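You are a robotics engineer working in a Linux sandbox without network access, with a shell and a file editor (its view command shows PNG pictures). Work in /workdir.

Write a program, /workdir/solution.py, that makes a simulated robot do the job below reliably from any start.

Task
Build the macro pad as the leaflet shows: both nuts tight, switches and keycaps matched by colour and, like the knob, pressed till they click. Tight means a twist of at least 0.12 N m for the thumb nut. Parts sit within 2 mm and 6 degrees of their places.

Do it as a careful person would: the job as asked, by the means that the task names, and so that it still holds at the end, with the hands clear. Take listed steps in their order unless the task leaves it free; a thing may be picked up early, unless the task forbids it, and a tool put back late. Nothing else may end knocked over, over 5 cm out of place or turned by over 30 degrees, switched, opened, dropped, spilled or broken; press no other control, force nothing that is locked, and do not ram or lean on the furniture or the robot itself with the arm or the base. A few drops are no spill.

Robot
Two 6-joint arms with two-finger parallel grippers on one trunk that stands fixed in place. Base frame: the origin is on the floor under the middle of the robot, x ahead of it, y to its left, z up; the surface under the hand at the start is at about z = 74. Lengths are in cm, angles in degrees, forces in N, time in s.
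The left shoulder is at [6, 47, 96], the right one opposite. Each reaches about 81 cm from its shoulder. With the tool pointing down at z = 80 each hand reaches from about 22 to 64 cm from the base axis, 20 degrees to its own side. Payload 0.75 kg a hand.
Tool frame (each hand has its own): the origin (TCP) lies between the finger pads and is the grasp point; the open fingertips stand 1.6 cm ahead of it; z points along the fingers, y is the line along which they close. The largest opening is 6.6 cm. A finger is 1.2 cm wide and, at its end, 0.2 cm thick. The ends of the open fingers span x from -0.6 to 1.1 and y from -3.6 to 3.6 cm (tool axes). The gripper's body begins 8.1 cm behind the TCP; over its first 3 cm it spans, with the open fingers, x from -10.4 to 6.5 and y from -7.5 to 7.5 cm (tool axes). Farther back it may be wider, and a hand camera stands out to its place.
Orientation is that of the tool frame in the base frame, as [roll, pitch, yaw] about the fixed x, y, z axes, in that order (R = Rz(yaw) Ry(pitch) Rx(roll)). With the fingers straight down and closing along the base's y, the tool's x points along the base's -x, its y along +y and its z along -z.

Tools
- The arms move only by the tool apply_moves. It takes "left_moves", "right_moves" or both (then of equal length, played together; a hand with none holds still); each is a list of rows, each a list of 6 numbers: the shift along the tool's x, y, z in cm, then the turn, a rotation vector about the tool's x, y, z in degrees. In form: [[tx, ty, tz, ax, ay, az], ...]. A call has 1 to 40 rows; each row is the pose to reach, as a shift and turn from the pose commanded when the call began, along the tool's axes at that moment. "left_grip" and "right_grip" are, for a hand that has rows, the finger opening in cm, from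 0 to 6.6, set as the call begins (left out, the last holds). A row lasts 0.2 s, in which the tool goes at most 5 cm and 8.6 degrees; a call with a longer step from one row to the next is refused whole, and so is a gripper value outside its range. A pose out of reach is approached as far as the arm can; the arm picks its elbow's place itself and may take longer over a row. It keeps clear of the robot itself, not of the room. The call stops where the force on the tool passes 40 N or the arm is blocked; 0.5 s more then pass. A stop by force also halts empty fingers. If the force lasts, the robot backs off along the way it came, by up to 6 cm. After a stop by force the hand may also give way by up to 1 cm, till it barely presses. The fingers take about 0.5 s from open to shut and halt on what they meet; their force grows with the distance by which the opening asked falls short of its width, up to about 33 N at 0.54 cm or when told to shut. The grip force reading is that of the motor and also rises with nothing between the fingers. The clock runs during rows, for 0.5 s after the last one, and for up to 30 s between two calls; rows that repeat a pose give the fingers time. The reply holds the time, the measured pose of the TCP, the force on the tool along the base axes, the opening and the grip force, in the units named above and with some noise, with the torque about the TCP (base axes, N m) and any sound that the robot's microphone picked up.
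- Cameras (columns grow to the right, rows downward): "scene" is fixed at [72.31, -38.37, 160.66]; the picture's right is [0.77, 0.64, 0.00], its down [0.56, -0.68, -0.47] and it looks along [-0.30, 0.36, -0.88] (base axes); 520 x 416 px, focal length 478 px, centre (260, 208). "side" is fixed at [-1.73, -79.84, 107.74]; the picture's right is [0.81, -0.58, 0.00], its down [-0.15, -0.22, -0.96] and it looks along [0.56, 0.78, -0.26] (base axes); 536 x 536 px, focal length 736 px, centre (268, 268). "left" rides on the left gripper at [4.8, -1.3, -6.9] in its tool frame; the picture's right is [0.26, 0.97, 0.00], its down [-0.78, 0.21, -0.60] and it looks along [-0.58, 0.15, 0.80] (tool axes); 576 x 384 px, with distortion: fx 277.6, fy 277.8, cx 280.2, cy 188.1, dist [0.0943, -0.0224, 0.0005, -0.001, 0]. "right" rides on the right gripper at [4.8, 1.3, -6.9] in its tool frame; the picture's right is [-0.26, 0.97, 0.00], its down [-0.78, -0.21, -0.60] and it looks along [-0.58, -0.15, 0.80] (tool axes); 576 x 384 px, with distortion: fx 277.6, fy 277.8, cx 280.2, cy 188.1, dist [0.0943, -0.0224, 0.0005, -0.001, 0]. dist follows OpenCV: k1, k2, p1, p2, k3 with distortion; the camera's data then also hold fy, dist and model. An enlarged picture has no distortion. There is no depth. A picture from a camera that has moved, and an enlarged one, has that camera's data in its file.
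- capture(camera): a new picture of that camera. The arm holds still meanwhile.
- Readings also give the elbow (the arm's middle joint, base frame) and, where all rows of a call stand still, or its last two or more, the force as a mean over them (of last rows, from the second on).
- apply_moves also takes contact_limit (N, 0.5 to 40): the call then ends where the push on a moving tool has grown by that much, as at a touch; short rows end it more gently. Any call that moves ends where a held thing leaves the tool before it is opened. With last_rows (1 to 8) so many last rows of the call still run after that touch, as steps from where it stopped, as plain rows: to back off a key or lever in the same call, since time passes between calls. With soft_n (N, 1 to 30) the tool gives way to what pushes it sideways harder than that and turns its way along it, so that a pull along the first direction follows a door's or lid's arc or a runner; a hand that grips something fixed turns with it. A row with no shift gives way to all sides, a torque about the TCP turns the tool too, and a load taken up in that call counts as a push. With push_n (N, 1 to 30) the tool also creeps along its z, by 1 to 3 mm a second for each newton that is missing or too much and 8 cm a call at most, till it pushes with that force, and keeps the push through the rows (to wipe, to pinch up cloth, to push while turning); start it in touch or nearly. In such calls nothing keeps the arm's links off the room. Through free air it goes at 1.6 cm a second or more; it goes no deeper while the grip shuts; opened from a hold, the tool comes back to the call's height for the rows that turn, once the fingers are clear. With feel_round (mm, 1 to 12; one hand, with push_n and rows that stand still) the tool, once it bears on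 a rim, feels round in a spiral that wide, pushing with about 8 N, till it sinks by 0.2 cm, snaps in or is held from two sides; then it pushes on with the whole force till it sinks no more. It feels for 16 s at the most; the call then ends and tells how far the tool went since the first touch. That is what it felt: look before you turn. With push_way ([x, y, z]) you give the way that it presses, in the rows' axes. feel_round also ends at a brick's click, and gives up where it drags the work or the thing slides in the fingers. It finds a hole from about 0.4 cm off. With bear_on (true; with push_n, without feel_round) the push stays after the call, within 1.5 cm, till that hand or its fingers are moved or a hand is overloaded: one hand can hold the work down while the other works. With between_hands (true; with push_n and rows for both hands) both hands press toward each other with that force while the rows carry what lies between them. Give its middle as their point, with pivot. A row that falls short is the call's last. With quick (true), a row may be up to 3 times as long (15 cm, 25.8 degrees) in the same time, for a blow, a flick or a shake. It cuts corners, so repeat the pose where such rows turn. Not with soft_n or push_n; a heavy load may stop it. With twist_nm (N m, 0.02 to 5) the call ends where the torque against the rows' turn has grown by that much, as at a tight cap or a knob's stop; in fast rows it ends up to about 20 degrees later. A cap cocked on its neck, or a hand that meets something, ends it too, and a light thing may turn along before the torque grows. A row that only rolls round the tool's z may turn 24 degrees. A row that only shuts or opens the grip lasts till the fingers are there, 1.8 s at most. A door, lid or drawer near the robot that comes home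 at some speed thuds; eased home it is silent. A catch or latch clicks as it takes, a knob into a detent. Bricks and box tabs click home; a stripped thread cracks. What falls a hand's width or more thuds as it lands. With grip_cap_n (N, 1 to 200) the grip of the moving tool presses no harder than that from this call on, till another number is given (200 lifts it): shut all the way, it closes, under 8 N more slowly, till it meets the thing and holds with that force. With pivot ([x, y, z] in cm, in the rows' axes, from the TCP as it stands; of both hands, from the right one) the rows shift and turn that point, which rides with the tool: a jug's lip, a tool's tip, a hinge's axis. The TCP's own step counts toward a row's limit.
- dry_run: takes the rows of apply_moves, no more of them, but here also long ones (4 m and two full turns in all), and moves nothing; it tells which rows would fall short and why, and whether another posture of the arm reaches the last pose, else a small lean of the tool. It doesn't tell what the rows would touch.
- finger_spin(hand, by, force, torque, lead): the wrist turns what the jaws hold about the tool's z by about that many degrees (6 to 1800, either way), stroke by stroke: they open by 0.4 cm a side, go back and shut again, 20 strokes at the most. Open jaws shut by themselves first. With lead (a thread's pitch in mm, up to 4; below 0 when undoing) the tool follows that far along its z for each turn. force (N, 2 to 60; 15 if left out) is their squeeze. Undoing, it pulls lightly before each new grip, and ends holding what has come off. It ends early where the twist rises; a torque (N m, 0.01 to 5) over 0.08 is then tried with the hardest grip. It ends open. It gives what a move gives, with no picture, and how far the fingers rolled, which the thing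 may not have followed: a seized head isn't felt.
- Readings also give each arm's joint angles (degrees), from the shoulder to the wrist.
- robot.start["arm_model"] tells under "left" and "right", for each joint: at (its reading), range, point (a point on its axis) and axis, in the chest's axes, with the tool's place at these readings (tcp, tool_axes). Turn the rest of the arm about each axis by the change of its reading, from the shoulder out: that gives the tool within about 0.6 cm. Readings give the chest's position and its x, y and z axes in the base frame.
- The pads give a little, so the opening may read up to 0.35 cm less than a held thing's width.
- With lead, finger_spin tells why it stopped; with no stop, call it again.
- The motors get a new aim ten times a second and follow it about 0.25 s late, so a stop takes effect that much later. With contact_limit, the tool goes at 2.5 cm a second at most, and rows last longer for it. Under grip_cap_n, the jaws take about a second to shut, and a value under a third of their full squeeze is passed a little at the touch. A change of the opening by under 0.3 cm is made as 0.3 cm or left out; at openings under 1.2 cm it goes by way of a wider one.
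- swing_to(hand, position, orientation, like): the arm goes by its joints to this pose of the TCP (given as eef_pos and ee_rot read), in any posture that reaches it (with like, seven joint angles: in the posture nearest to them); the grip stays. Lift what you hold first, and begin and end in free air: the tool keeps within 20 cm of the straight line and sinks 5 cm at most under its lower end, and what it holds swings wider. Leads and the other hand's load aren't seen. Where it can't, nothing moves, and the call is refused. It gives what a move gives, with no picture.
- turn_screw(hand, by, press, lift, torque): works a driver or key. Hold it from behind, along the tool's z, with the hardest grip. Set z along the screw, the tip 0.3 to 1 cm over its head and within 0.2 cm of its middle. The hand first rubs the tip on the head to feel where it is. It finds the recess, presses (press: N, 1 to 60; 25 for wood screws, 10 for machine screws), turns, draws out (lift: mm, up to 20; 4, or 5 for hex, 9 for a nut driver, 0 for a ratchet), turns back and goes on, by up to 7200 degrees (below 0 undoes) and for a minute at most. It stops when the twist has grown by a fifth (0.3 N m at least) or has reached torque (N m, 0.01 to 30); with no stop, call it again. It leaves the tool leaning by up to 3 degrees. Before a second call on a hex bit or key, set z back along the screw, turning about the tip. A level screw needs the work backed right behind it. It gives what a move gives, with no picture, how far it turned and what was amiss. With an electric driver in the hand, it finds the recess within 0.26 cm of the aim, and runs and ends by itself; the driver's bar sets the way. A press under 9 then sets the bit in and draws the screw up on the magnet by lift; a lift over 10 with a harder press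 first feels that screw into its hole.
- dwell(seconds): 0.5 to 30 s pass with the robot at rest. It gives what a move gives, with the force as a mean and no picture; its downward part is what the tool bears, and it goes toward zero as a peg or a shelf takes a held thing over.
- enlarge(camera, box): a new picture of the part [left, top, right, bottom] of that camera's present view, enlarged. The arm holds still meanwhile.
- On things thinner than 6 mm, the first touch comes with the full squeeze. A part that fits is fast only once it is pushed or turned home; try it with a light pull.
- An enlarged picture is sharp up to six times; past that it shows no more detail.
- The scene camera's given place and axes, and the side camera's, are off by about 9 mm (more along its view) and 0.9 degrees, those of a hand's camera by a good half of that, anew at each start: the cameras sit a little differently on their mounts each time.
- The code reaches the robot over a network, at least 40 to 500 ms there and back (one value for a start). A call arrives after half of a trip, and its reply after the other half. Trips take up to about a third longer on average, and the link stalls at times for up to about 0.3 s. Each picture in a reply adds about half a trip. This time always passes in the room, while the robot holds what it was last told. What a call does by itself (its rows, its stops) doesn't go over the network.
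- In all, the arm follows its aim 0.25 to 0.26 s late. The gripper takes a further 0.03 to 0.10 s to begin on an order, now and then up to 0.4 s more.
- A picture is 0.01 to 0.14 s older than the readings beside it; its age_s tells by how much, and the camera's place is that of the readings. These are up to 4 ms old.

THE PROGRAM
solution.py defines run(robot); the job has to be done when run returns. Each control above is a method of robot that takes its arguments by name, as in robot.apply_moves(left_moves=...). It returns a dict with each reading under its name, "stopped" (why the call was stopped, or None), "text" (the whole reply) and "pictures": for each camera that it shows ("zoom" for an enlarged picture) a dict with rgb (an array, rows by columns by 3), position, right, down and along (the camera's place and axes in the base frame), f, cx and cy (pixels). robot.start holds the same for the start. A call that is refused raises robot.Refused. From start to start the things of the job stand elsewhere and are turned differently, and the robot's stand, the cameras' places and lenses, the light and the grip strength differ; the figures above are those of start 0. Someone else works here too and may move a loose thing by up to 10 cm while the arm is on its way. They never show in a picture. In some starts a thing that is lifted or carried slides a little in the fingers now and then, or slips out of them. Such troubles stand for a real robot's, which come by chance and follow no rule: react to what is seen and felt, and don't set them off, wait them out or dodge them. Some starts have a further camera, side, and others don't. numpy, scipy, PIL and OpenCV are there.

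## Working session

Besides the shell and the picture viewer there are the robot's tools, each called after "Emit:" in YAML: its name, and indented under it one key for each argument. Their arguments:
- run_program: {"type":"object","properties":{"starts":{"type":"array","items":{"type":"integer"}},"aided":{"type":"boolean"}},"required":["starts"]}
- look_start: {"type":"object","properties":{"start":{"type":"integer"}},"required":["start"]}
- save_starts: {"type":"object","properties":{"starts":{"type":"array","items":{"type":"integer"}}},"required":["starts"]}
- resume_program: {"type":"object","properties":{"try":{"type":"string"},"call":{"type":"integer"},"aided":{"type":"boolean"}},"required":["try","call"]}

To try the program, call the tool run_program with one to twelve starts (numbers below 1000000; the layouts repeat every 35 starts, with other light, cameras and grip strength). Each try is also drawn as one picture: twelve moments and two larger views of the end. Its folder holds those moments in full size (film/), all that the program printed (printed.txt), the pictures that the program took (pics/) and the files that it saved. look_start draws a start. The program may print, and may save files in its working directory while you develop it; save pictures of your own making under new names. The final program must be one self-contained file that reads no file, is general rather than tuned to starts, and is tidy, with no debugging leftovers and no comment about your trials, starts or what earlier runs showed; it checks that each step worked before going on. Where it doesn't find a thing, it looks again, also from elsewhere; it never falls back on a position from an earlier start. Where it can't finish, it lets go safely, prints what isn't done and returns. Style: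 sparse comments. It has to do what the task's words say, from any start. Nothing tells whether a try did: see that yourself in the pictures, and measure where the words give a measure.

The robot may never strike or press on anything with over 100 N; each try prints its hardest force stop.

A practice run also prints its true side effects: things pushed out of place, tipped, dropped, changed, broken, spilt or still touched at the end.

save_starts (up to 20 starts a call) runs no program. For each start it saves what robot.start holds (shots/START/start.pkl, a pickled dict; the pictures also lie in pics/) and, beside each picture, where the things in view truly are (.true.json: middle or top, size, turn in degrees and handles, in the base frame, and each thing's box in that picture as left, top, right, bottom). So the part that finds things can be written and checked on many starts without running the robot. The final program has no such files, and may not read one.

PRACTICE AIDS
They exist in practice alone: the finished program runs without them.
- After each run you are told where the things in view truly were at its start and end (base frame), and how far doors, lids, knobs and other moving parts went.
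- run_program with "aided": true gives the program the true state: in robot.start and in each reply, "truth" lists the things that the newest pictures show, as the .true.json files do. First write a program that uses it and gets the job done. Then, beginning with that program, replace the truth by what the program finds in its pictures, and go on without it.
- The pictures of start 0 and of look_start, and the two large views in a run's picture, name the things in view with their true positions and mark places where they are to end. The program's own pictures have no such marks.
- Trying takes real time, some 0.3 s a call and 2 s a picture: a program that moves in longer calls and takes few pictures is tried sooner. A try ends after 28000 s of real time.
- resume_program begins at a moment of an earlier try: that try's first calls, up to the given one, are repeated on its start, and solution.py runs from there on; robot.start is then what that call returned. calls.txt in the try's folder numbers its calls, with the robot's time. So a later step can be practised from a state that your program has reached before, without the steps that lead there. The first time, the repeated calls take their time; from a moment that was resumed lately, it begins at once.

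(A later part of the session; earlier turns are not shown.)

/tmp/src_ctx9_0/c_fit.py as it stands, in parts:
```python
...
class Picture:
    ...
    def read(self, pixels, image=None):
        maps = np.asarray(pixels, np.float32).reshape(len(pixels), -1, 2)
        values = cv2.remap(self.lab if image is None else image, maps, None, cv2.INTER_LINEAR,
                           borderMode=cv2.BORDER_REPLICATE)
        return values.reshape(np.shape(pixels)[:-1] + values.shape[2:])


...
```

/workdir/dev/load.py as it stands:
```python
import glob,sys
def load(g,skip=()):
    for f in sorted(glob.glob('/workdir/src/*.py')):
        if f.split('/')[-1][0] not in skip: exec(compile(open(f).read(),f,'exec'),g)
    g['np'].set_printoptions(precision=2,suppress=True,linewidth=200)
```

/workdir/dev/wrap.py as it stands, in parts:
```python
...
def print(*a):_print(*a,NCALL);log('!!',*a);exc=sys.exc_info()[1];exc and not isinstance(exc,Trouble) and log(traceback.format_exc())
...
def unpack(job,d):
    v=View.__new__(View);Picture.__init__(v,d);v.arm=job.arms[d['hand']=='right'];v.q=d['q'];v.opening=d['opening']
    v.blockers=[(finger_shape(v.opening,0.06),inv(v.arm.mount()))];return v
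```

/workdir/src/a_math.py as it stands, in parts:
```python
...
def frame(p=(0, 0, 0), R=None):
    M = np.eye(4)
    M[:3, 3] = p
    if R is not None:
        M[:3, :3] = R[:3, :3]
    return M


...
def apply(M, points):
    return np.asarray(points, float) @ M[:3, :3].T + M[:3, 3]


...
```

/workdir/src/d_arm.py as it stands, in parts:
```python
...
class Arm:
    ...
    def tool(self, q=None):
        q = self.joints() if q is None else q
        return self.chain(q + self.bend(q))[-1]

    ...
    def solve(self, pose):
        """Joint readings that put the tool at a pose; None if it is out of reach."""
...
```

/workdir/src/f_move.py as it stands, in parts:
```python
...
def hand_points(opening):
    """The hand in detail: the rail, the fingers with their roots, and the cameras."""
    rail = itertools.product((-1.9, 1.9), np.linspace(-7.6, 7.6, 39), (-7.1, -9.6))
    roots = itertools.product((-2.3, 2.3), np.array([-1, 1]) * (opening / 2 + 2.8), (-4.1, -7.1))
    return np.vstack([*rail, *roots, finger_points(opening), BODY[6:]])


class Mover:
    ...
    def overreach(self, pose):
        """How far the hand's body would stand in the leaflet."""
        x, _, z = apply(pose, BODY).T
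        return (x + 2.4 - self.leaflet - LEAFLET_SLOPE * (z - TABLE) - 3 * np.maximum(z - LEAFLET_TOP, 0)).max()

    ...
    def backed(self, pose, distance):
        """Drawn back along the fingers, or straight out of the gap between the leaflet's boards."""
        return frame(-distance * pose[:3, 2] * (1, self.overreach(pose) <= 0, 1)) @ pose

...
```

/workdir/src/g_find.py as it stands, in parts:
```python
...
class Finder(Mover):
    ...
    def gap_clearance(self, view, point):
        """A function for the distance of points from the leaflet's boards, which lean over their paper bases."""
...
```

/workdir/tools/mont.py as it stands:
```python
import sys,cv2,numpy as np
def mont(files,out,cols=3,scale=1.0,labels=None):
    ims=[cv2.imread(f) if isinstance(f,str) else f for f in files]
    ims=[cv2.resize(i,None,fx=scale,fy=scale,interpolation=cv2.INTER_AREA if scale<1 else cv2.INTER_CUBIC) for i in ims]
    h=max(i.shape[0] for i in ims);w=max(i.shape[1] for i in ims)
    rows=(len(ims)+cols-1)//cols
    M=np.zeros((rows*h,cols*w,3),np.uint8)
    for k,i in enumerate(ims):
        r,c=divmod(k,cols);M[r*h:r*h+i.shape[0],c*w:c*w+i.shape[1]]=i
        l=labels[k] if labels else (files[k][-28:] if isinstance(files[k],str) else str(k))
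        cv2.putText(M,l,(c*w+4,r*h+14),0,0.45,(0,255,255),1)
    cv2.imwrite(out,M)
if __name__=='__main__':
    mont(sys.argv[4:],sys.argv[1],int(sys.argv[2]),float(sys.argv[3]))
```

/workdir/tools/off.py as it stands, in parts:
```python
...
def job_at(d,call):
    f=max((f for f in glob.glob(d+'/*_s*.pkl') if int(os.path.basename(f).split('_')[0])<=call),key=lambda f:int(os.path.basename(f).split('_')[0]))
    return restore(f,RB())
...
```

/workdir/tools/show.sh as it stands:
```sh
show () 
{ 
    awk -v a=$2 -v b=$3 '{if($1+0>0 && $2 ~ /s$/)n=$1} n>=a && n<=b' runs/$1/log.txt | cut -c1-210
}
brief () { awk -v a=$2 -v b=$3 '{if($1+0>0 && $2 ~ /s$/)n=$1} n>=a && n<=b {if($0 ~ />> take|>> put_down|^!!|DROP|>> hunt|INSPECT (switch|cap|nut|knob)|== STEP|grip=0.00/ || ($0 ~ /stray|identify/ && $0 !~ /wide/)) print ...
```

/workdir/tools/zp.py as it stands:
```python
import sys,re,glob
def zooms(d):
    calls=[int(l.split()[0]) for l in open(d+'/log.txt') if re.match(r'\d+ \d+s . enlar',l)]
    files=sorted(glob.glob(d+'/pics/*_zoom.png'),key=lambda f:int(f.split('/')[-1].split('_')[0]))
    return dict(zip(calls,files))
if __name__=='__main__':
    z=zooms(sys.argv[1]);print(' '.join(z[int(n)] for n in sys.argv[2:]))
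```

```bash
cd /workdir && . tools/show.sh; show 045_start92 74 135; cat dev/wrap.py; cat /tmp/g9.py; ls runs/045_start92 runs/045_start92/pics | head -80
```

```text
74 143s l apply 20r grip=6.60 -> [26.86, 29.02, 93.18] F[1.0, 0.2, 0.5] Tz0.04 w6.55 g0.2 
75 143s l enlar camera=left box=[149, 0, 417, 179] 
      search board 0.92 319 [-0.2  -0.   -1.33  0.77  0.45  6.02] 
      fit board 0.93 531 [-0.   -0.    0.   -0.54 -0.06  0.01] 
76 148s l apply 20r grip=6.60 -> [29.74, 32.7, 93.52] F[1.3, -0.2, 1.1] Tz-0.05 w6.55 g0.0 
77 148s l enlar camera=left box=[148, 0, 416, 178] 
      search board 0.86 340 [-0.22 -0.03 -1.33 -0.05  0.18  5.96] 
      fit board 0.86 567 [-0.   -0.    0.    0.   -0.11 -0.  ] 
<< find_large board
<< persist True
things plate [44.2 31.2] -77 0.00 | board [29.3 30.4] 70 0.00 | pink switch [ 35.8 -24. ] 44 0.78 | knob [ 69.6 -16. ] 2 0.70 | yellow cap [47.1 -5.4] 8 0.84 | green cap [53.5 -5.6] 21 0.86 | purple cap [39.5 -
>> persist knob  [95]
>> gap_ways knob [95]
78 153s l apply 8r -> [26.73, 39.44, 97.97] F[3.2, -1.5, 0.9] Tz0.01 w6.55 g0.0 
79 157s r apply 20r grip=6.60 -> [53.48, -15.74, 99.63] F[-8.3, -6.6, -2.6] Tz-0.09 w6.59 g0.1 
80 157s r enlar camera=right box=[99, 0, 457, 238] 
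81 157s r enlar camera=right box=[230, 106, 326, 170] 
      identify knob 0.69 150 [-0.23 -0.02  0.2   0.15  0.71 -0.01] 
      stray None knob 0.69 [ 69.59 -16.    74.55] tilt 0 
<< gap_ways 
>> take knob way(right a9.934939938054368 l56 sl56 p0 o3.6 c19.4 [37. 14.]) [101]
82 165s r apply 29r grip=3.60 -> [64.72, -16.68, 78.82] F[-3.5, -1.6, 3.4] Tz0.05 w3.59 g0.1 
83 165s r enlar camera=right box=[170, 53, 336, 163] 
      identify knob 0.61 199 [-0.91 -0.1   0.1  -0.56  1.12 -4.6 ] 
      stray None knob 0.61 [ 69.19 -16.09  74.55] tilt 0 
84 169s r apply 10r -> [67.49, -16.74, 77.22] F[-4.4, -2.1, 3.7] Tz-0.08 w3.59 g0.0 
85 170s r apply 2r -> [67.54, -16.67, 77.31] F[0.8, 1.0, -0.5] Tz-0.05 w3.59 g0.1 
86 171s r apply 2r -> [67.47, -16.83, 77.18] F[-0.7, -0.1, -0.1] Tz0.07 w3.59 g0.1 
87 172s r apply 2r -> [67.5, -16.88, 77.0] F[-5.4, -3.2, 3.3] Tz0.05 w3.59 g0.1 
88 173s r apply 2r -> [67.55, -16.87, 76.77] F[-3.8, -3.7, 4.0] Tz0.04 w3.59 g0.0 
89 174s r apply 2r -> [67.52, -16.81, 76.51] F[-4.3, -2.5, 3.3] Tz0.03 w3.59 g0.0 
90 176s r apply 2r -> [67.52, -16.86, 76.33] F[-4.0, -2.6, 4.3] Tz0.07 w3.59 g0.1 
      sink 0.0 [ 0.   -0.02 -0.  ] [-0.58 -0.44 -0.06]
CLEAR [np.float64(-0.2), np.float64(-0.1)] [ 30.7  59.9  67.1 -90.5  16.  103.2] [ 30.51  59.79  67.65 -94.31  15.44 106.86]
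91 176s r enlar camera=scene box=[335, 128, 520, 313] 
92 178s r apply 3r grip=0.00 -> [67.54, -16.88, 76.33] F[-3.9, -2.5, 4.2] Tz0.01 w0.0 g23.6 
93 180s r apply 2r grip=3.60 -> [67.6, -16.84, 76.4] F[1.0, 0.4, -0.3] Tz0.01 w3.59 g0.1 
94 181s r apply 5r -> [65.09, -16.95, 77.62] F[5.9, 3.7, -3.6] Tz-0.08 w3.59 g0.0 
<< take False
>> survey  [114]
95 188s r apply 31r grip=6.60 -> [56.34, -21.71, 102.71] F[3.0, 1.1, -1.2] Tz-0.06 w6.59 g0.0 
96 188s r enlar camera=right box=[184, 0, 376, 128] 
97 191s r apply 8r grip=6.60 -> [61.78, -23.25, 100.22] F[2.7, 2.3, 1.9] Tz-0.04 w6.59 g0.0 
98 191s r enlar camera=right box=[184, 0, 376, 128] 
<< survey 
>> gap_ways knob [121]
99 194s r apply 9r grip=6.60 -> [53.56, -15.66, 99.91] F[-3.7, -2.0, -1.4] Tz0.08 w6.59 g0.0 
100 194s r enlar camera=right box=[99, 0, 457, 238] 
101 194s r enlar camera=right box=[230, 102, 326, 166] 
      identify knob 0.68 150 [-0.18  0.02  0.19  0.19  0.65  1.63] 
      stray None knob 0.68 [ 69.71 -15.77  74.55] tilt 0 
<< gap_ways 
>> take knob way(right a24.34931293182161 l45 sl45 p0 o5.2 c3.9 [35.  5.]) [124]
102 202s r apply 25r grip=5.20 -> [66.96, -17.99, 79.9] F[-5.8, -2.9, 1.2] Tz0.0 w5.22 g0.1 
103 202s r enlar camera=right box=[190, 43, 366, 161] 
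      identify knob 0.67 209 [-0.38 -0.16  0.14 -0.37  0.49 -2.8 ] 
      stray None knob 0.59 [ 69.66 -15.78  74.55] tilt 0 
104 205s r apply 11r -> [69.57, -18.15, 77.76] F[-7.6, -2.7, 1.9] Tz-0.01 w5.22 g0.1 
105 206s r apply 2r -> [69.68, -18.19, 77.86] F[1.3, 0.2, -1.2] Tz0.02 w5.22 g0.0 
106 208s r apply 2r -> [69.77, -18.16, 77.79] F[-7.9, -3.9, 1.9] Tz-0.01 w5.22 g0.0 
107 209s r apply 2r -> [69.77, -18.15, 77.58] F[-6.9, -3.2, 2.6] Tz0.04 w5.22 g0.1 
108 210s r apply 2r -> [69.84, -18.13, 77.4] F[-7.8, -3.7, 2.1] Tz-0.03 w5.22 g0.0 
109 211s r apply 2r -> [69.91, -18.06, 77.3] F[-7.9, -2.9, 2.3] Tz-0.01 w5.22 g0.1 
110 212s r apply 2r -> [69.9, -18.06, 76.98] F[-8.2, -3.3, 1.7] Tz-0.02 w5.22 g0.1 
111 213s r apply 2r -> [69.89, -18.06, 76.73] F[-8.0, -3.2, 3.1] Tz-0.01 w5.22 g0.0 
      sink 0.03 [-0.12 -0.13 -0.03] [ 0.06 -0.39 -0.17]
CLEAR [np.float64(4.3), np.float64(2.98)] [24.5 62.3 55.4 -1.1 16.8  3.1] [24.42 61.78 56.74 -1.45 15.6   3.32]
112 213s r enlar camera=scene box=[336, 127, 520, 310] 
113 215s r apply 3r grip=0.00 -> [69.91, -18.05, 76.73] F[-8.6, -2.8, 1.7] Tz-0.01 w1.78 g29.8 
114 217s r apply 5r -> [70.11, -18.04, 79.58] F[8.7, 4.6, -3.7] Tz0.01 w1.78 g30.1 
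<< take True
>> put_down  [138]
!! knob: the right hand cannot reach [ 63.2 -17.2  79.2]
>> recover [138]
115 218s r apply 1r -> [70.13, -18.0, 79.65] F[1.0, 1.7, -0.1] Tz-0.02 w1.78 g30.2 
116 220s r apply 7r -> [70.06, -18.1, 83.16] F[4.6, 2.6, -4.0] Tz-0.01 w1.78 g30.3 
>> put_down  [140]
117 222s r apply 6r -> [65.68, -18.17, 83.1] F[7.5, 3.2, -3.2] Tz0.01 w1.78 g29.8 
118 228s r apply 23r -> [35.13, 4.51, 79.55] F[-2.2, -1.8, 2.4] Tz0.03 w1.78 g30.3 
119 228s r enlar camera=right box=[205, 105, 355, 205] 
      fit knob 0.58 279 [-0.2   0.02  0.03 -0.4  -0.15 -0.26] 
      search knob 0.63 276 [-0.29  0.11  0.04  0.48 -0.05  0.02] 
120 230s r apply 6r -> [35.36, 4.05, 76.46] F[-1.7, -4.2, 2.7] Tz0.02 w1.78 g30.1 
121 231s r apply 2r -> [35.24, 4.2, 76.21] F[-1.5, -3.9, 2.2] Tz0.0 w1.78 g29.9 
122 232s r apply 2r -> [35.31, 4.26, 76.16] F[-2.9, -6.2, 4.9] Tz0.03 w1.78 g30.2 
123 234s r apply 2r -> [35.34, 4.29, 76.14] F[-2.6, -5.5, 6.1] Tz0.07 w1.78 g30.0 
      sink 0.17 [-0.05 -0.08 -0.17] [0.14 0.5  0.16]
124 234s r apply 1r -> [35.35, 4.28, 76.15] F[-1.5, -2.2, 0.5] Tz0.07 w1.78 g29.5 
125 236s r apply 2r grip=3.13 -> [35.47, 4.33, 76.28] F[0.1, -0.1, 1.2] Tz0.08 w3.07 g0.0 
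126 238s r apply 7r -> [33.37, 3.12, 78.39] F[1.9, 4.6, -2.8] Tz0.05 w3.07 g0.0 
<< put_down 
<< recover 
>> take knob way(left a270 l0 sl0 p1 o3.2 c0.0 [35.  5.]) [155]
127 246s r apply 34r -> [26.16, -39.53, 98.25] F[1.9, 1.9, 1.0] Tz-0.02 w3.07 g0.1 
128 252s l apply 25r grip=3.20 -> [35.34, 3.72, 80.3] F[-1.7, 2.6, 2.5] Tz0.07 w3.15 g0.1 
129 252s l enlar camera=left box=[199, 37, 377, 156] 
      identify knob 0.62 282 [0.34 0.16 0.04 0.31 0.45 0.93] 
      stray None knob 0.62 [35.57  5.28 74.55] tilt 0 
130 255s l apply 11r -> [35.92, 3.86, 76.29] F[-0.3, 0.2, 1.6] Tz0.04 w3.15 g0.1 
131 256s l apply 2r -> [35.8, 4.09, 75.95] F[-2.1, 4.3, 1.3] Tz-0.02 w3.15 g0.1 
132 257s l apply 2r -> [35.83, 4.11, 75.72] F[-1.8, 3.6, 1.9] Tz-0.02 w3.15 g0.0 
      sink -0.12 [ 0.11 -0.05  0.12] [ 0.09 -0.56  0.06]
CLEAR [np.float64(15.8), np.float64(15.8)] [55.2 47.7 74.8  0.1 55.4 -4. ] [55.04 47.34 75.17  0.23 54.79 -4.26]
133 257s l enlar camera=scene box=[114, 155, 318, 359] 
134 260s l apply 3r grip=0.00 -> [35.83, 4.11, 75.68] F[-3.4, 4.9, 1.6] Tz-0.03 w1.78 g30.2 
135 261s l apply 5r -> [35.72, 4.1, 78.47] F[0.3, -1.1, -2.7] Tz-0.04 w1.78 g30.3 
<< take True
>> put_down  [169]
# dev wrapper: logging, overlays, snapshots. exec after load(globals())
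import pickle,os,re,time,types,traceback
NAMES={'macro pad case':'case','circuit board':'board','switch plate':'plate','thumb nut':'nut','pad switch':'switch','pad keycap':'cap'}
NCALL=[0];DEPTH=[0];os.makedirs('ov',exist_ok=True);T0=time.time()
CAP=[1900]
class Cap(BaseException):pass
def log(*a):open('log.txt','a').write(' '.join(str(x) for x in a)+'\n')
def draw(pic,items,name=None,s=1):
    im=cv2.resize(pic.rgb[...,::-1],None,fx=s,fy=s,interpolation=cv2.INTER_CUBIC)
    for shape,pose in items:
        P,_,_=outline(pic,shape,pose,7,[i for i in items if i[0] is not shape])
        for u in (pic.project(apply(pose,P))+0.5)*s-0.5: cv2.circle(im,tuple(int(x*16) for x in u),12,(0,0,255),-1,cv2.LINE_AA,4)
    if name:cv2.imwrite(name,im)
    return im
def txt(r,h='left'):
    keep=[l for l in r['text'].split('\n') if not l.startswith(('left_','right_','chest','time')) and 'joints allow' not in l]
    return f"{r[h+'_eef_pos']} F{r[h+'_wrist_force']} Tz{r[h+'_ft_torque'][2]} w{r[h+'_width']} g{r[h+'_gripper_force']} "+' / '.join(k[:90] for k in keep)
_call=Arm.call
def call(s,name,**k):
    if NCALL[0]>CAP[0]:raise Cap()
    r=_call(s,name,**k);NCALL[0]+=1
    a=' '.join(f'{x}={y:.2f}' if isinstance(y,float) else f'{x}={y}' if not x.endswith('_moves') else f'{len(y)}r' for x,y in k.items()).replace(s.hand+'_','')
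    log(f"{NCALL[0]} {s.state['time']:.0f}s {s.hand[0]} {name[:5]} {a}",'-> '+txt({**s.state,**r},s.hand) if name!='enlarge' else '')
    return r
Arm.call=call
def kind_of(shape):return next((k for k,v in SHAPES.items() if v is shape),'pad')
def hook(name):
    f=globals()[name]
    def g(pic,*a,**k):
        DEPTH[0]+=1
        try:r=f(pic,*a,**k)
        finally:DEPTH[0]-=1
        if DEPTH[0]==0:
            if name=='identify':sh,best,P=SHAPES[r[0]],r[1],pic.local(frame(a[0]))
            else:sh,best,P=a[0],(r[0] if name=='search' else r),(a[1][0] if name=='search' else a[1])
            log('     ',name,kind_of(sh),round(best.score,2),best.count,gap(P,best.pose),tint_of(pic,r[0],best.pose) if name=='identify' and r[0] not in ROUND else '')
            pic.items={**getattr(pic,'items',{}),id(sh):(sh,best.pose)}
            if not hasattr(pic,'n'):pic.n=NCALL[0]
            draw(pic,list(pic.items.values()),f'ov/{pic.n}.jpg')
        return r
    globals()[name]=g
for n in('fit','search','identify'):hook(n)
def quiet(f):
    def g(*a,**k):
        DEPTH[0]+=1
        try:return f(*a,**k)
        finally:DEPTH[0]-=1
    return g
_efe=quiet(end_for_end)
def end_for_end(*a):
    r=_efe(*a);log('      ENDS',round(r,3));return r
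Finder.scan=quiet(Finder.scan)
_stray=quiet(Finder.stray)
def stray(s,view,kind,colour,middle,radius,grain=0.06):
    r=_stray(s,view,kind,colour,middle,radius,grain);P=s.rested(view,kind,r)
    if r.score>0.4 or grain<0.07:log('      stray',colour,kind,round(r.score,2),apply(P,MIDDLE),'tilt',round(tilt_of(P)),'wide'*(grain>0.07))
    if grain<0.07 and (tilt_of(P)>8 or r.score<0.5):draw(view,[(SHAPES[kind],r.pose)],f'ov/{NCALL[0]}s.jpg')
    return r
Finder.stray=stray
def trace(cls,*names,show=lambda r:r):
    for name in names:
        def make(f,name):
            def g(s,*a,**k):
                d=[str(x) if isinstance(x,(Thing,str,int,complex)) else x.hand if isinstance(x,Arm) else f'way({x.arm.hand} a{x.angle} l{x.lean} sl{x.slant:.0f} p{x.plain:d} o{x.opening:.1f} c{getattr(x,"cost",0):.1f} {None if x.goal is None else x.goal[:2,3]})' if isinstance(x,Way) else '' for x in a]
                log('>>',name,*d,f'[{time.time()-T0:.0f}]');r=f(s,*a,**k);log('<<',name,r if isinstance(r,(bool,float,str,Thing,np.ndarray,np.bool_)) else '');return r
            return g
        setattr(cls,name,make(getattr(cls,name),name))
def register():
    m=sys.modules.setdefault('snap',types.ModuleType('snap'))
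    for c in list(globals().values()):
        if isinstance(c,type) and c.__name__ in('Arm','World','Thing','Shape','View','Picture','Fit','Job','Way'):c.__module__='snap';setattr(m,c.__name__,c)
def dump(job,name):
    register();rb=job.builder.robot
    for a in job.arms:a.robot=None
    st={x:job.state.pop(x) for x in('pictures','truth') if x in job.state}
    pickle.dump((job,NCALL[0]),open(name,'wb'))
    for a in job.arms:a.robot=rb
    job.state.update(st)
def restore(name,robot):
    register();job,NCALL[0]=pickle.load(open(name,'rb'))
    for a in job.arms:a.robot=robot
    job.state.update(robot.start)
    for t in job.things()+[s[2] for s in job.world.sightings if s[2] is not None]:
        t.spread=PROPPED if t.spread[2]>1 else RESTING if np.array_equal(t.spread,RESTING) else t.spread
        if t is not job.pad:t.shape=SHAPES[t.kind]
        t.__dict__.setdefault('failures',[])
    job.__dict__.setdefault('filled',[]);job.__dict__.setdefault('searches',0)
    return job
def listing(job):
    log('things',' | '.join(f'{t} {t.place[:2].round(1)} {yaw_of(t.pose):.0f} {t.score:.2f}' for t in job.things()),'leaflet',job.leaflet)

_judge=quiet(Job.judge)
def judge(s,view,base,kind,seat,heights):
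    r=_judge(s,view,base,kind,seat,heights);log('   INSPECT',kind,round(r[0],2),r[1],'clicked'*s.builder.clicked)
    draw(view,[(s.pad.shape,base),(SHAPES[kind],base@seat@step(r[1]))],f'ov/{NCALL[0]}.jpg');return r
Job.judge=judge
_offer=Job.offer;SEAT=[None]
def offer(s,seat):SEAT[0]=seat;return _offer(s,seat)
Job.offer=offer
_sp=Job.sight_pad
def sight_pad(s,view,*a,**k):
    r=_sp(s,view,*a,**k)
    if r and s.held is not None and s.held.kind not in LARGE and SEAT[0] is not None:
        b=view.blockers;view.blockers=b+[(s.held.shape,inv(view.arm.mount())@s.held.grasp)]
        e=_judge(s,view,r.pose,s.held.kind,SEAT[0],(0,.2,.4));view.blockers=b;log('      EMPTY',s.held.kind,round(e[0],2),e[1])
    return r
Job.sight_pad=sight_pad
_sink=Arm.sink
def sink(s,pose,point=(PAD_X,0,TIP_Z),**k):
    r=_sink(s,pose,point,**k);log('      sink',round(r,2),*s.miss(pose,point));return r
Arm.sink=sink
_print=print
def print(*a):_print(*a,NCALL);log('!!',*a);exc=sys.exc_info()[1];exc and not isinstance(exc,Trouble) and log(traceback.format_exc())
def drive(job,first=0,last=99):
    try:
        for k,a in list(enumerate(job.steps()))[first:last]:
            if k:dump(job,f'{NCALL[0]}_s{k}.pkl')
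            if not job.persist(*a):print('FAILED',a[0]);break
            if not k:listing(job)
        job.withdraw()
    except Cap:print('CAP')
    print('end cpu',round(time.process_time()),'real',round(time.time()-T0))

def pack(v):return dict(rgb=v.rgb,f=v.f,cx=v.c[0]+.5,cy=v.c[1]+.5,hand=v.arm.hand,q=v.q,opening=v.opening)
def unpack(job,d):
    v=View.__new__(View);Picture.__init__(v,d);v.arm=job.arms[d['hand']=='right'];v.q=d['q'];v.opening=d['opening']
    v.blockers=[(finger_shape(v.opening,0.06),inv(v.arm.mount()))];return v
exec(open('/workdir/tools/off.py').read())
ims=[]
for d,calls in (('runs/045_start92',(80,96,98,100)),('runs/045_start127',None),('runs/045_start89',None)):
    L,z=calls_of(d)
    if calls is None:
        ns=sorted(int(re.search(r'gap(\d+)',f)[1]) for f in glob.glob(d+'/gap*.pkl'));calls=[n-1 for n in ns]
    for n in calls:
        job=job_at(d,200);v=view_of(d,n,job)
        seen=mosaic([v])[2];rgb=v.read(v.project(apply(inv(v.camera()),GRID)),v.rgb)*seen[...,None]
        im=cv2.resize(np.uint8(rgb)[150:,30:170][::-1,::-1],(420,246),interpolation=0);im[::4,::60]=(255,0,0);cv2.putText(im,f'{d[-3:]} {n}',(5,235),0,.6,(255,255,0),2);ims.append(im)
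ims+=[ims[0]*0]*(-len(ims)%3)
Image.fromarray(np.vstack([np.hstack(ims[k:k+3]) for k in range(0,len(ims),3)])).save('view/g1.png')
runs/045_start92:
101_s1.pkl
81_s1.pkl
calls.txt
film
film.png
gap101.pkl
gap81.pkl
log.txt
ov
pics
printed.txt
scene112.png
scene133.png
scene91.png
solution.py

runs/045_start92/pics:
000_left.json
000_left.png
000_right.json
000_right.png
000_scene.json
000_scene.png
000_side.json
000_side.png
004_zoom.json
004_zoom.png
006_zoom.json
006_zoom.png
010_zoom.json
010_zoom.png
012_zoom.json
012_zoom.png
015_zoom.json
015_zoom.png
017_zoom.json
017_zoom.png
020_zoom.json
020_zoom.png
022_zoom.json
022_zoom.png
025_zoom.json
025_zoom.png
027_zoom.json
027_zoom.png
030_zoom.json
030_zoom.png
032_zoom.json
032_zoom.png
036_zoom.json
036_zoom.png
039_zoom.json
039_zoom.png
041_zoom.json
041_zoom.png
044_zoom.json
044_zoom.png
046_zoom.json
046_zoom.png
049_zoom.json
049_zoom.png
051_zoom.json
051_zoom.png
054_zoom.json
054_zoom.png
056_zoom.json
056_zoom.png
059_zoom.json
059_zoom.png
061_zoom.json
061_zoom.png
064_zoom.json
064_zoom.png
066_zoom.json
066_zoom.png
069_zoom.json
069_zoom.png
072_zoom.json
072_zoom.png
```

```bash
cd /workdir && grep -h "^things" runs/045_start*/log.txt | sed 's/.*leaflet/leaflet/'; cat tools/off.py; ls runs/045_start92/film; cat runs/045_start92/calls.txt | sed -n 80,100p | cut -c1-250
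```

```text
leaflet 59.0
leaflet 58.75
leaflet 58.5
import sys,glob,os;sys.path[:0]=['/workdir/dev','/workdir/tools']
from load import load;load(globals());os.chdir('/tmp');RAW={k:globals()[k] for k in('fit','search','identify','end_for_end')};exec(open('/workdir/dev/wrap.py').read());globals().update(RAW);os.chdir('/workdir');print=_print;log=lambda *a:None
from mont import mont
class RB:start={}
def survey_of(d):
    job=restore(d+'/job.pkl',RB());return job,[[unpack(job,v) for v in s] for s in pickle.load(open(d+'/survey.pkl','rb'))]
import json
from zp import zooms
from PIL import Image
@functools.cache
def calls_of(d):
    return {int(l.split()[0]):l for l in open(d+'/log.txt') if re.match(r'\d+ \d+s ',l)},zooms(d)
def job_at(d,call):
    f=max((f for f in glob.glob(d+'/*_s*.pkl') if int(os.path.basename(f).split('_')[0])<=call),key=lambda f:int(os.path.basename(f).split('_')[0]))
    return restore(f,RB())
def view_of(d,call,job):
    L,z=calls_of(d);j=json.load(open(z[call].replace('.png','.json')));j['rgb']=np.array(Image.open(z[call]).convert('RGB'))
    arm=job.arms[L[call].split()[2]=='r'];cam=frame(j['position'],Rotation.from_matrix(np.c_[j['right'],j['down'],j['along']]).as_matrix())
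    e=arm.errors;arm.errors=e*0;global LOWEST,HIGHEST;lo,hi=LOWEST,HIGHEST;LOWEST,HIGHEST=lo-99,hi+99;q=arm.solve(cam@inv(MOUNT[arm.hand]));LOWEST,HIGHEST=lo,hi;arm.errors=e
    k=max(c for c in L if c<call and ' w' in L[c] and L[c].split()[2]==arm.hand[0])
    return unpack(job,dict(j,hand=arm.hand,q=q,opening=float(re.search(r' w([-\d.]+)',L[k])[1])))
00_0s.png
01_18s.png
02_36s.png
03_56s.png
04_74s.png
05_96s.png
06_120s.png
07_148s.png
08_178s.png
09_213s.png
10_259s.png
11_290s.png
80 157.6 s enlarge
81 158.0 s enlarge
82 165.2 s apply_moves
83 165.5 s enlarge
84 168.7 s apply_moves
85 169.8 s apply_moves
86 171.0 s apply_moves
87 172.2 s apply_moves
88 173.3 s apply_moves
89 174.5 s apply_moves
90 175.7 s apply_moves
91 175.9 s enlarge
92 177.7 s apply_moves
93 179.5 s apply_moves
94 181.2 s apply_moves
95 188.2 s apply_moves
96 188.5 s enlarge
97 191.0 s apply_moves
98 191.2 s enlarge
99 194.4 s apply_moves
100 194.6 s enlarge
```

View /workdir/runs/045_start92/scene91.png

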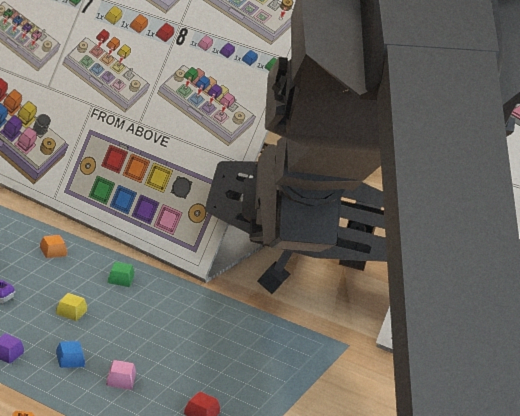

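```bash
cd /workdir && cat > /tmp/x1.py <<'EOF'
exec(open('/workdir/tools/off.py').read())
d='runs/045_start92'
job=job_at(d,85);arm=job.helper
v=unpack(job,pickle.load(open(d+'/gap81.pkl','rb'))[0])
knob=[t for t in job.loose if t.kind=='knob'][0]
cl=job.gap_clearance(v,knob.place)
print(job.leaflet,knob.place)
q=np.array([30.7,59.9,67.1,-90.5,16.,103.2])
P=arm.tool(q);print(P.round(2),job.overreach(P))
B=job.backed(P,3);print(B[:3,3],job.overreach(B),arm.solve(B))
for k in range(0,12):
    Q=frame((-k,0,0))@B
    print(k,round(job.overreach(Q),2),round(cl(apply(Q,hand_points(3.6))),2),arm.solve(Q))
EOF
python /tmp/x1.py; git -C /workdir status 2>/dev/null | head -3; diff <(cat runs/045_start92/solution.py) solution.py && echo same; ls -la src/ runs/045_start92/log.txt
```

```text
58.5 [ 69.55 -16.    74.  ]
[[ -0.55  -0.2    0.81  67.2 ]
 [ -0.12   0.98   0.16 -15.98]
 [ -0.82  -0.01  -0.57  76.4 ]
 [  0.     0.     0.     1.  ]] 2.9445907290056637
[ 64.77 -15.98  78.1 ] -0.45043810304310394 [ 32.14  54.14  75.69 -98.06  17.44 112.07]
0 -0.45 0.47 [ 32.14  54.14  75.69 -98.06  17.44 112.07]
1 -1.45 1.05 [  32.77   52.84   78.57 -101.91   18.24  116.57]
2 -2.45 1.92 [  33.41   51.6    81.33 -105.23   19.12  120.55]
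3 -3.45 2.79 [  34.08   50.43   83.97 -108.06   20.05  124.07]
4 -4.45 3.66 [  34.78   49.31   86.51 -110.48   21.02  127.2 ]
5 -5.45 4.53 [  35.49   48.24   88.96 -112.53   22.03  129.98]
6 -6.45 5.4 [  36.23   47.21   91.32 -114.27   23.06  132.47]
7 -7.45 6.27 None
8 -8.45 7.14 None
9 -9.45 8.01 None
10 -10.45 8.88 None
11 -11.45 9.75 None
same
-rw-r--r-- 1 agent agent 17513 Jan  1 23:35 runs/045_start92/log.txt

src/:
total 128
drwxr-xr-x  2 agent agent  4096 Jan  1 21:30 .
drwxr-xr-x 10 agent agent  4096 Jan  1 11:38 ..
-rw-r--r--  1 agent agent  1968 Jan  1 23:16 a_math.py
-rw-r--r--  1 agent agent  8233 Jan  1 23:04 b_shapes.py
-rw-r--r--  1 agent agent  9334 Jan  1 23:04 c_fit.py
-rw-r--r--  1 agent agent 10925 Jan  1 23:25 d_arm.py
-rw-r--r--  1 agent agent  6519 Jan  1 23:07 e_world.py
-rw-r--r--  1 agent agent  6078 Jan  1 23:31 f_move.py
-rw-r--r--  1 agent agent 21909 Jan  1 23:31 g_find.py
-rw-r--r--  1 agent agent 17322 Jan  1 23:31 h_handle.py
-rw-r--r--  1 agent agent  7118 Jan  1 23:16 i_tow.py
-rw-r--r--  1 agent agent 12180 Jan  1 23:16 j_build.py
```

```bash
cd /workdir && python tools/mont.py view/m.png 2 1 runs/045_start92/ov/83.jpg runs/045_start92/ov/103.jpg $(ls runs/045_start127/ov/*.jpg | awk -F/ '{n=$4+0; if(n>84 && n<115) print}') ; . tools/show.sh; show 045_start127 83 125 | grep -v " 2r ->"; show 045_start89 76 125 | grep -v " 2r ->"; python - <<'EOF'
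import pickle
s=pickle.load(open('/workdir/shots/0/start.pkl','rb'))
print(s['arm_model']['right'])
EOF
```

```text
83 160s r apply 4r -> [53.16, -15.62, 99.51] F[-8.0, -5.3, -2.1] Tz-0.04 w6.59 g0.1 
<< recover 
>> gap_ways knob [103]
84 162s r apply 6r grip=6.60 -> [53.11, -15.7, 99.38] F[9.2, 6.3, 2.4] Tz-0.03 w6.59 g0.0 
85 162s r enlar camera=right box=[98, 0, 456, 238] 
86 162s r enlar camera=right box=[229, 100, 325, 164] 
      identify knob 0.6 154 [-0.08  0.02  0.13  0.04  0.83  2.26] 
      stray None knob 0.57 [ 69.54 -16.05  74.55] tilt 0 
<< gap_ways 
>> take knob way(right a9.643452059571914 l56 sl56 p0 o3.6 c24.9 [37. 14.]) [105]
87 170s r apply 29r grip=3.60 -> [64.63, -16.69, 78.9] F[-2.0, -1.1, 3.3] Tz-0.01 w3.59 g0.0 
88 170s r enlar camera=right box=[165, 27, 337, 141] 
      identify knob 0.51 208 [-0.82 -0.13  0.15 -0.76  1.36 -4.21] 
      stray None knob 0.49 [ 69.22 -16.15  74.55] tilt 0 
89 173s r apply 10r -> [67.42, -16.82, 77.13] F[-6.6, -2.2, 3.4] Tz-0.06 w3.59 g0.0 
      sink 0.01 [ 0.02 -0.   -0.01] [-0.52  0.25  0.05]
CLEAR [np.float64(-0.25), np.float64(-0.19)] [ 30.7  60.   67.5 -94.5  16.1 107.1] [ 30.43  59.87  67.5  -94.27  15.37 106.81]
96 180s r enlar camera=scene box=[264, 216, 463, 416] 
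97 182s r apply 3r grip=0.00 -> [67.65, -16.92, 76.28] F[-3.6, -2.1, 2.6] Tz0.04 w0.0 g21.3 
98 184s r apply 2r grip=3.60 -> [67.63, -16.89, 76.27] F[-1.5, 0.1, 0.3] Tz-0.04 w3.59 g0.1 
99 186s r apply 5r -> [65.21, -17.23, 77.77] F[6.2, 2.2, -4.7] Tz0.0 w3.59 g0.0 
<< take False
>> survey  [119]
100 192s r apply 30r grip=6.60 -> [55.56, -21.59, 102.52] F[5.8, 3.9, 0.4] Tz-0.05 w6.59 g0.0 
101 192s r enlar camera=right box=[184, 0, 376, 128] 
102 195s r apply 8r grip=6.60 -> [60.88, -23.44, 99.86] F[2.3, 1.0, 2.2] Tz-0.04 w6.59 g0.0 
103 195s r enlar camera=right box=[184, 0, 376, 128] 
<< survey 
>> gap_ways knob [126]
104 198s r apply 9r grip=6.60 -> [53.02, -15.65, 99.49] F[-5.6, -4.0, -2.1] Tz0.07 w6.59 g0.0 
105 198s r enlar camera=right box=[103, 0, 460, 237] 
106 198s r enlar camera=right box=[233, 102, 329, 166] 
      identify knob 0.65 151 [-0.18  0.06  0.09  0.12  0.76  3.14] 
      stray None knob 0.66 [ 69.7  -15.62  74.55] tilt 0 
<< gap_ways 
>> take knob way(right a23.866895222308617 l45 sl45 p0 o6.0 c4.0 [35.  5.]) [129]
107 205s r apply 24r grip=6.00 -> [67.19, -18.24, 79.72] F[-7.3, -4.0, 1.8] Tz-0.06 w5.99 g0.1 
108 205s r enlar camera=right box=[196, 17, 381, 140] 
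      identify knob 0.58 211 [-0.04 -0.05 -0.   -0.02  0.08  6.06] 
      stray None knob 0.58 [ 69.69 -15.65  74.55] tilt 0 
109 209s r apply 11r -> [70.16, -18.29, 77.55] F[-8.7, -4.2, 2.1] Tz-0.03 w5.99 g0.1 
      sink -0.1 [ 0.06 -0.18  0.1 ] [ 0.2  -0.88 -0.24]
CLEAR [np.float64(1.94), np.float64(0.65)] [24.2 63.1 53.8  0.  18.1  2.1] [24.12 62.62 55.09 -0.64 16.44  2.43]
114 214s r enlar camera=scene box=[272, 213, 475, 416] 
115 216s r apply 3r grip=0.00 -> [70.14, -18.17, 76.49] F[-6.0, -3.0, 1.9] Tz-0.01 w1.78 g26.8 
116 218s r apply 5r -> [70.24, -18.16, 79.21] F[9.3, 4.4, -3.3] Tz0.03 w1.78 g27.4 
<< take True
>> put_down  [141]
117 220s r apply 7r -> [63.96, -18.17, 79.21] F[7.0, 2.7, -3.3] Tz-0.01 w1.78 g27.2 
118 225s r apply 25r -> [35.0, 4.06, 79.17] F[-1.7, -3.1, 2.4] Tz-0.06 w1.78 g26.6 
119 225s r enlar camera=right box=[204, 80, 361, 184] 
      fit knob 0.56 293 [-0.39  0.    0.1  -0.47 -0.14 -0.31] 
      search knob 0.58 297 [-0.44 -0.    0.11 -0.63 -0.06 -0.25] 
120 228s r apply 6r -> [35.24, 4.29, 76.42] F[-2.1, -3.7, 3.3] Tz-0.02 w1.78 g26.9 
76 139s l apply 20r grip=6.60 -> [37.26, 47.74, 93.3] F[3.5, 0.1, -1.0] Tz-0.04 w6.6 g0.1 
77 139s l enlar camera=left box=[148, 0, 415, 177] 
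      search board 0.92 321 [ 0.2  -0.21 -1.29  0.17 -0.04  5.99] 
      fit board 0.92 535 [ 0.   -0.   -0.01 -0.02 -0.09  0.02] 
<< find_large board
<< persist True
things plate [50.3 33.3] -117 0.00 | board [39.9 45.4] 47 0.00 | blue switch [ 48.6 -26.1] 14 0.73 | green cap [ 60.1 -13.5] 59 0.80 | pink cap [60.2 -8.9] 70 0.79 | knob [ 69.1 -12.7] 0 0.69 | red cap [ 47.6 -
>> persist green cap  [94]
>> take green cap way(right a270 l45 sl45 p0 o3.4 c6.3 [36.  7.]) [94]
78 145s l apply 11r -> [25.22, 40.22, 97.87] F[3.6, 0.0, 0.5] Tz-0.04 w6.6 g0.1 
79 151s r apply 27r grip=3.43 -> [55.82, -10.4, 78.8] F[-4.8, -5.7, 2.0] Tz-0.06 w3.4 g0.1 
80 151s r enlar camera=right box=[185, 60, 344, 166] 
      identify cap 0.79 190 [-0.12 -0.02  0.17 -0.33 -0.03 59.58] [-0.64 -0.46]
      stray green cap 0.79 [ 60.37 -13.73  74.59] tilt 0 
81 155s r apply 11r -> [59.03, -11.53, 76.37] F[-5.0, -5.9, 3.0] Tz-0.01 w3.4 g0.2 
      sink 0.09 [-0.03 -0.05 -0.09] [-0.55  0.09 -0.08]
86 159s r enlar camera=scene box=[295, 148, 512, 365] 
87 161s r apply 3r grip=0.00 -> [59.02, -11.51, 76.0] F[-4.1, -4.5, 4.1] Tz0.05 w1.72 g26.9 
88 163s r apply 5r -> [58.9, -11.62, 78.54] F[5.6, 5.5, -2.6] Tz0.01 w1.72 g27.1 
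<< take True
>> put_down  [107]
89 170s r apply 34r -> [35.33, 6.52, 78.83] F[1.1, 0.7, 1.5] Tz0.02 w1.72 g27.1 
90 172s r apply 4r -> [35.29, 6.45, 78.45] F[-4.2, -3.8, 2.3] Tz0.0 w1.72 g26.9 
91 172s r enlar camera=right box=[196, 103, 332, 193] 
      fit cap 0.84 255 [ 0.02  0.03  0.15 -0.54  0.65  1.81] 
92 174s r apply 6r -> [35.35, 6.47, 75.73] F[-0.8, -0.6, 2.3] Tz-0.02 w1.72 g26.5 
      sink 0.04 [-0.04  0.01 -0.04] [-0.24  0.04  0.03]
98 180s r apply 1r -> [35.5, 6.63, 75.32] F[1.2, 2.5, -0.6] Tz0.02 w1.72 g26.9 
99 182s r apply 2r grip=3.07 -> [35.36, 6.63, 75.34] F[-0.2, 0.6, -0.2] Tz-0.03 w3.04 g0.2 
100 184s r apply 7r -> [35.64, 4.02, 77.36] F[3.1, 4.5, -3.1] Tz-0.04 w3.04 g0.1 
<< put_down 
<< persist True
!! green cap True
>> persist pink cap  [126]
>> take pink cap way(right a270 l45 sl45 p0 o3.4 c6.2 [36. 16.]) [127]
101 191s r apply 34r grip=3.43 -> [55.71, -6.86, 81.31] F[-4.7, -5.9, 3.0] Tz0.08 w3.42 g0.1 
102 193s r apply 4r grip=3.43 -> [55.76, -6.79, 79.27] F[-3.1, -4.2, 2.8] Tz-0.04 w3.42 g0.0 
103 193s r enlar camera=right box=[188, 47, 349, 155] 
      identify cap 0.76 196 [-0.21 -0.04  0.14 -0.34  0.08 69.9 ] [0.28 0.17]
      stray pink cap 0.76 [60.26 -8.98 74.59] tilt 0 
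104 196s r apply 11r -> [58.99, -7.3, 76.75] F[-6.8, -7.2, 4.0] Tz0.05 w3.4 g0.0 
      sink 0.04 [-0.04  0.01 -0.04] [ 0.22 -0.71  0.04]
110 202s r enlar camera=scene box=[284, 141, 490, 347] 
111 204s r apply 3r grip=0.00 -> [58.93, -7.24, 76.04] F[-5.2, -5.2, 3.2] Tz0.03 w1.72 g27.4 
112 205s r apply 5r -> [58.76, -7.35, 78.4] F[2.8, 4.5, -4.0] Tz-0.01 w1.72 g26.7 
<< take True
>> put_down  [142]
113 211s r apply 24r -> [33.98, 16.68, 79.16] F[-2.1, -8.7, 2.9] Tz0.02 w1.72 g27.4 
114 211s r enlar camera=right box=[195, 102, 332, 194] 
      fit cap 0.75 266 [-0.27  0.02  0.13 -1.3  -2.82  0.21] 
      search cap 0.76 267 [-0.28  0.02  0.14 -1.31 -2.82  0.28] 
115 213s r apply 6r -> [34.6, 16.85, 76.52] F[-3.1, -8.1, 1.8] Tz0.03 w1.72 g27.4 
      sink 0.08 [-0.05 -0.13 -0.08] [0.1  0.22 0.02]
123 222s r apply 1r -> [34.61, 17.03, 76.07] F[-2.5, -6.3, 1.0] Tz0.01 w1.72 g27.2 
124 223s r apply 2r grip=3.07 -> [34.64, 17.07, 76.11] F[1.9, 3.8, 0.0] Tz0.0 w3.02 g0.1 
125 225s r apply 7r -> [32.59, 15.73, 78.28] F[3.0, 8.9, -4.2] Tz-0.01 w3.02 g0.0 
<< put_down 
<< persist True
!! pink cap True
>> persist knob  [157]
>> gap_ways knob [157]
{'at': [31.37, 1.02, 0.0, 101.34, -0.07, 78.81, 31.02], 'range': [[-175.0, 175.0], [-104.0, 70.0], [0.0, 0.0], [2.0, 178.0], [-175.0, 175.0], [-105.0, 126.0], [-175.0, 175.0]], 'point': [[6.0, -47.0, -4.8], [6.0, -47.0, 0.0], [6.0, -47.0, 0.0], [11.54, -43.62, 29.89], [28.22, -33.45, 25.61], [36.56, -28.37, 23.47], [36.39, -28.49, 13.0]], 'axis': [[0.0, 0.0, 1.0], [-0.5205, 0.8538, 0.0], [0.0, 0.0, 0.0], [-0.5205, 0.8538, 0.0], [0.8341, 0.5085, -0.214], [-0.5208, 0.8537, -0.0012], [-0.0167, -0.0117, -0.9998]], 'slides': [False, False, False, False, False, False, False], 'tcp': [36.23, -28.6, 3.5], 'tool_axes': [[-0.9999, -0.0054, 0.016],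 [-0.0055, 0.9999, -0.0116], [-0.0159, -0.0117, -0.9998]]}
```

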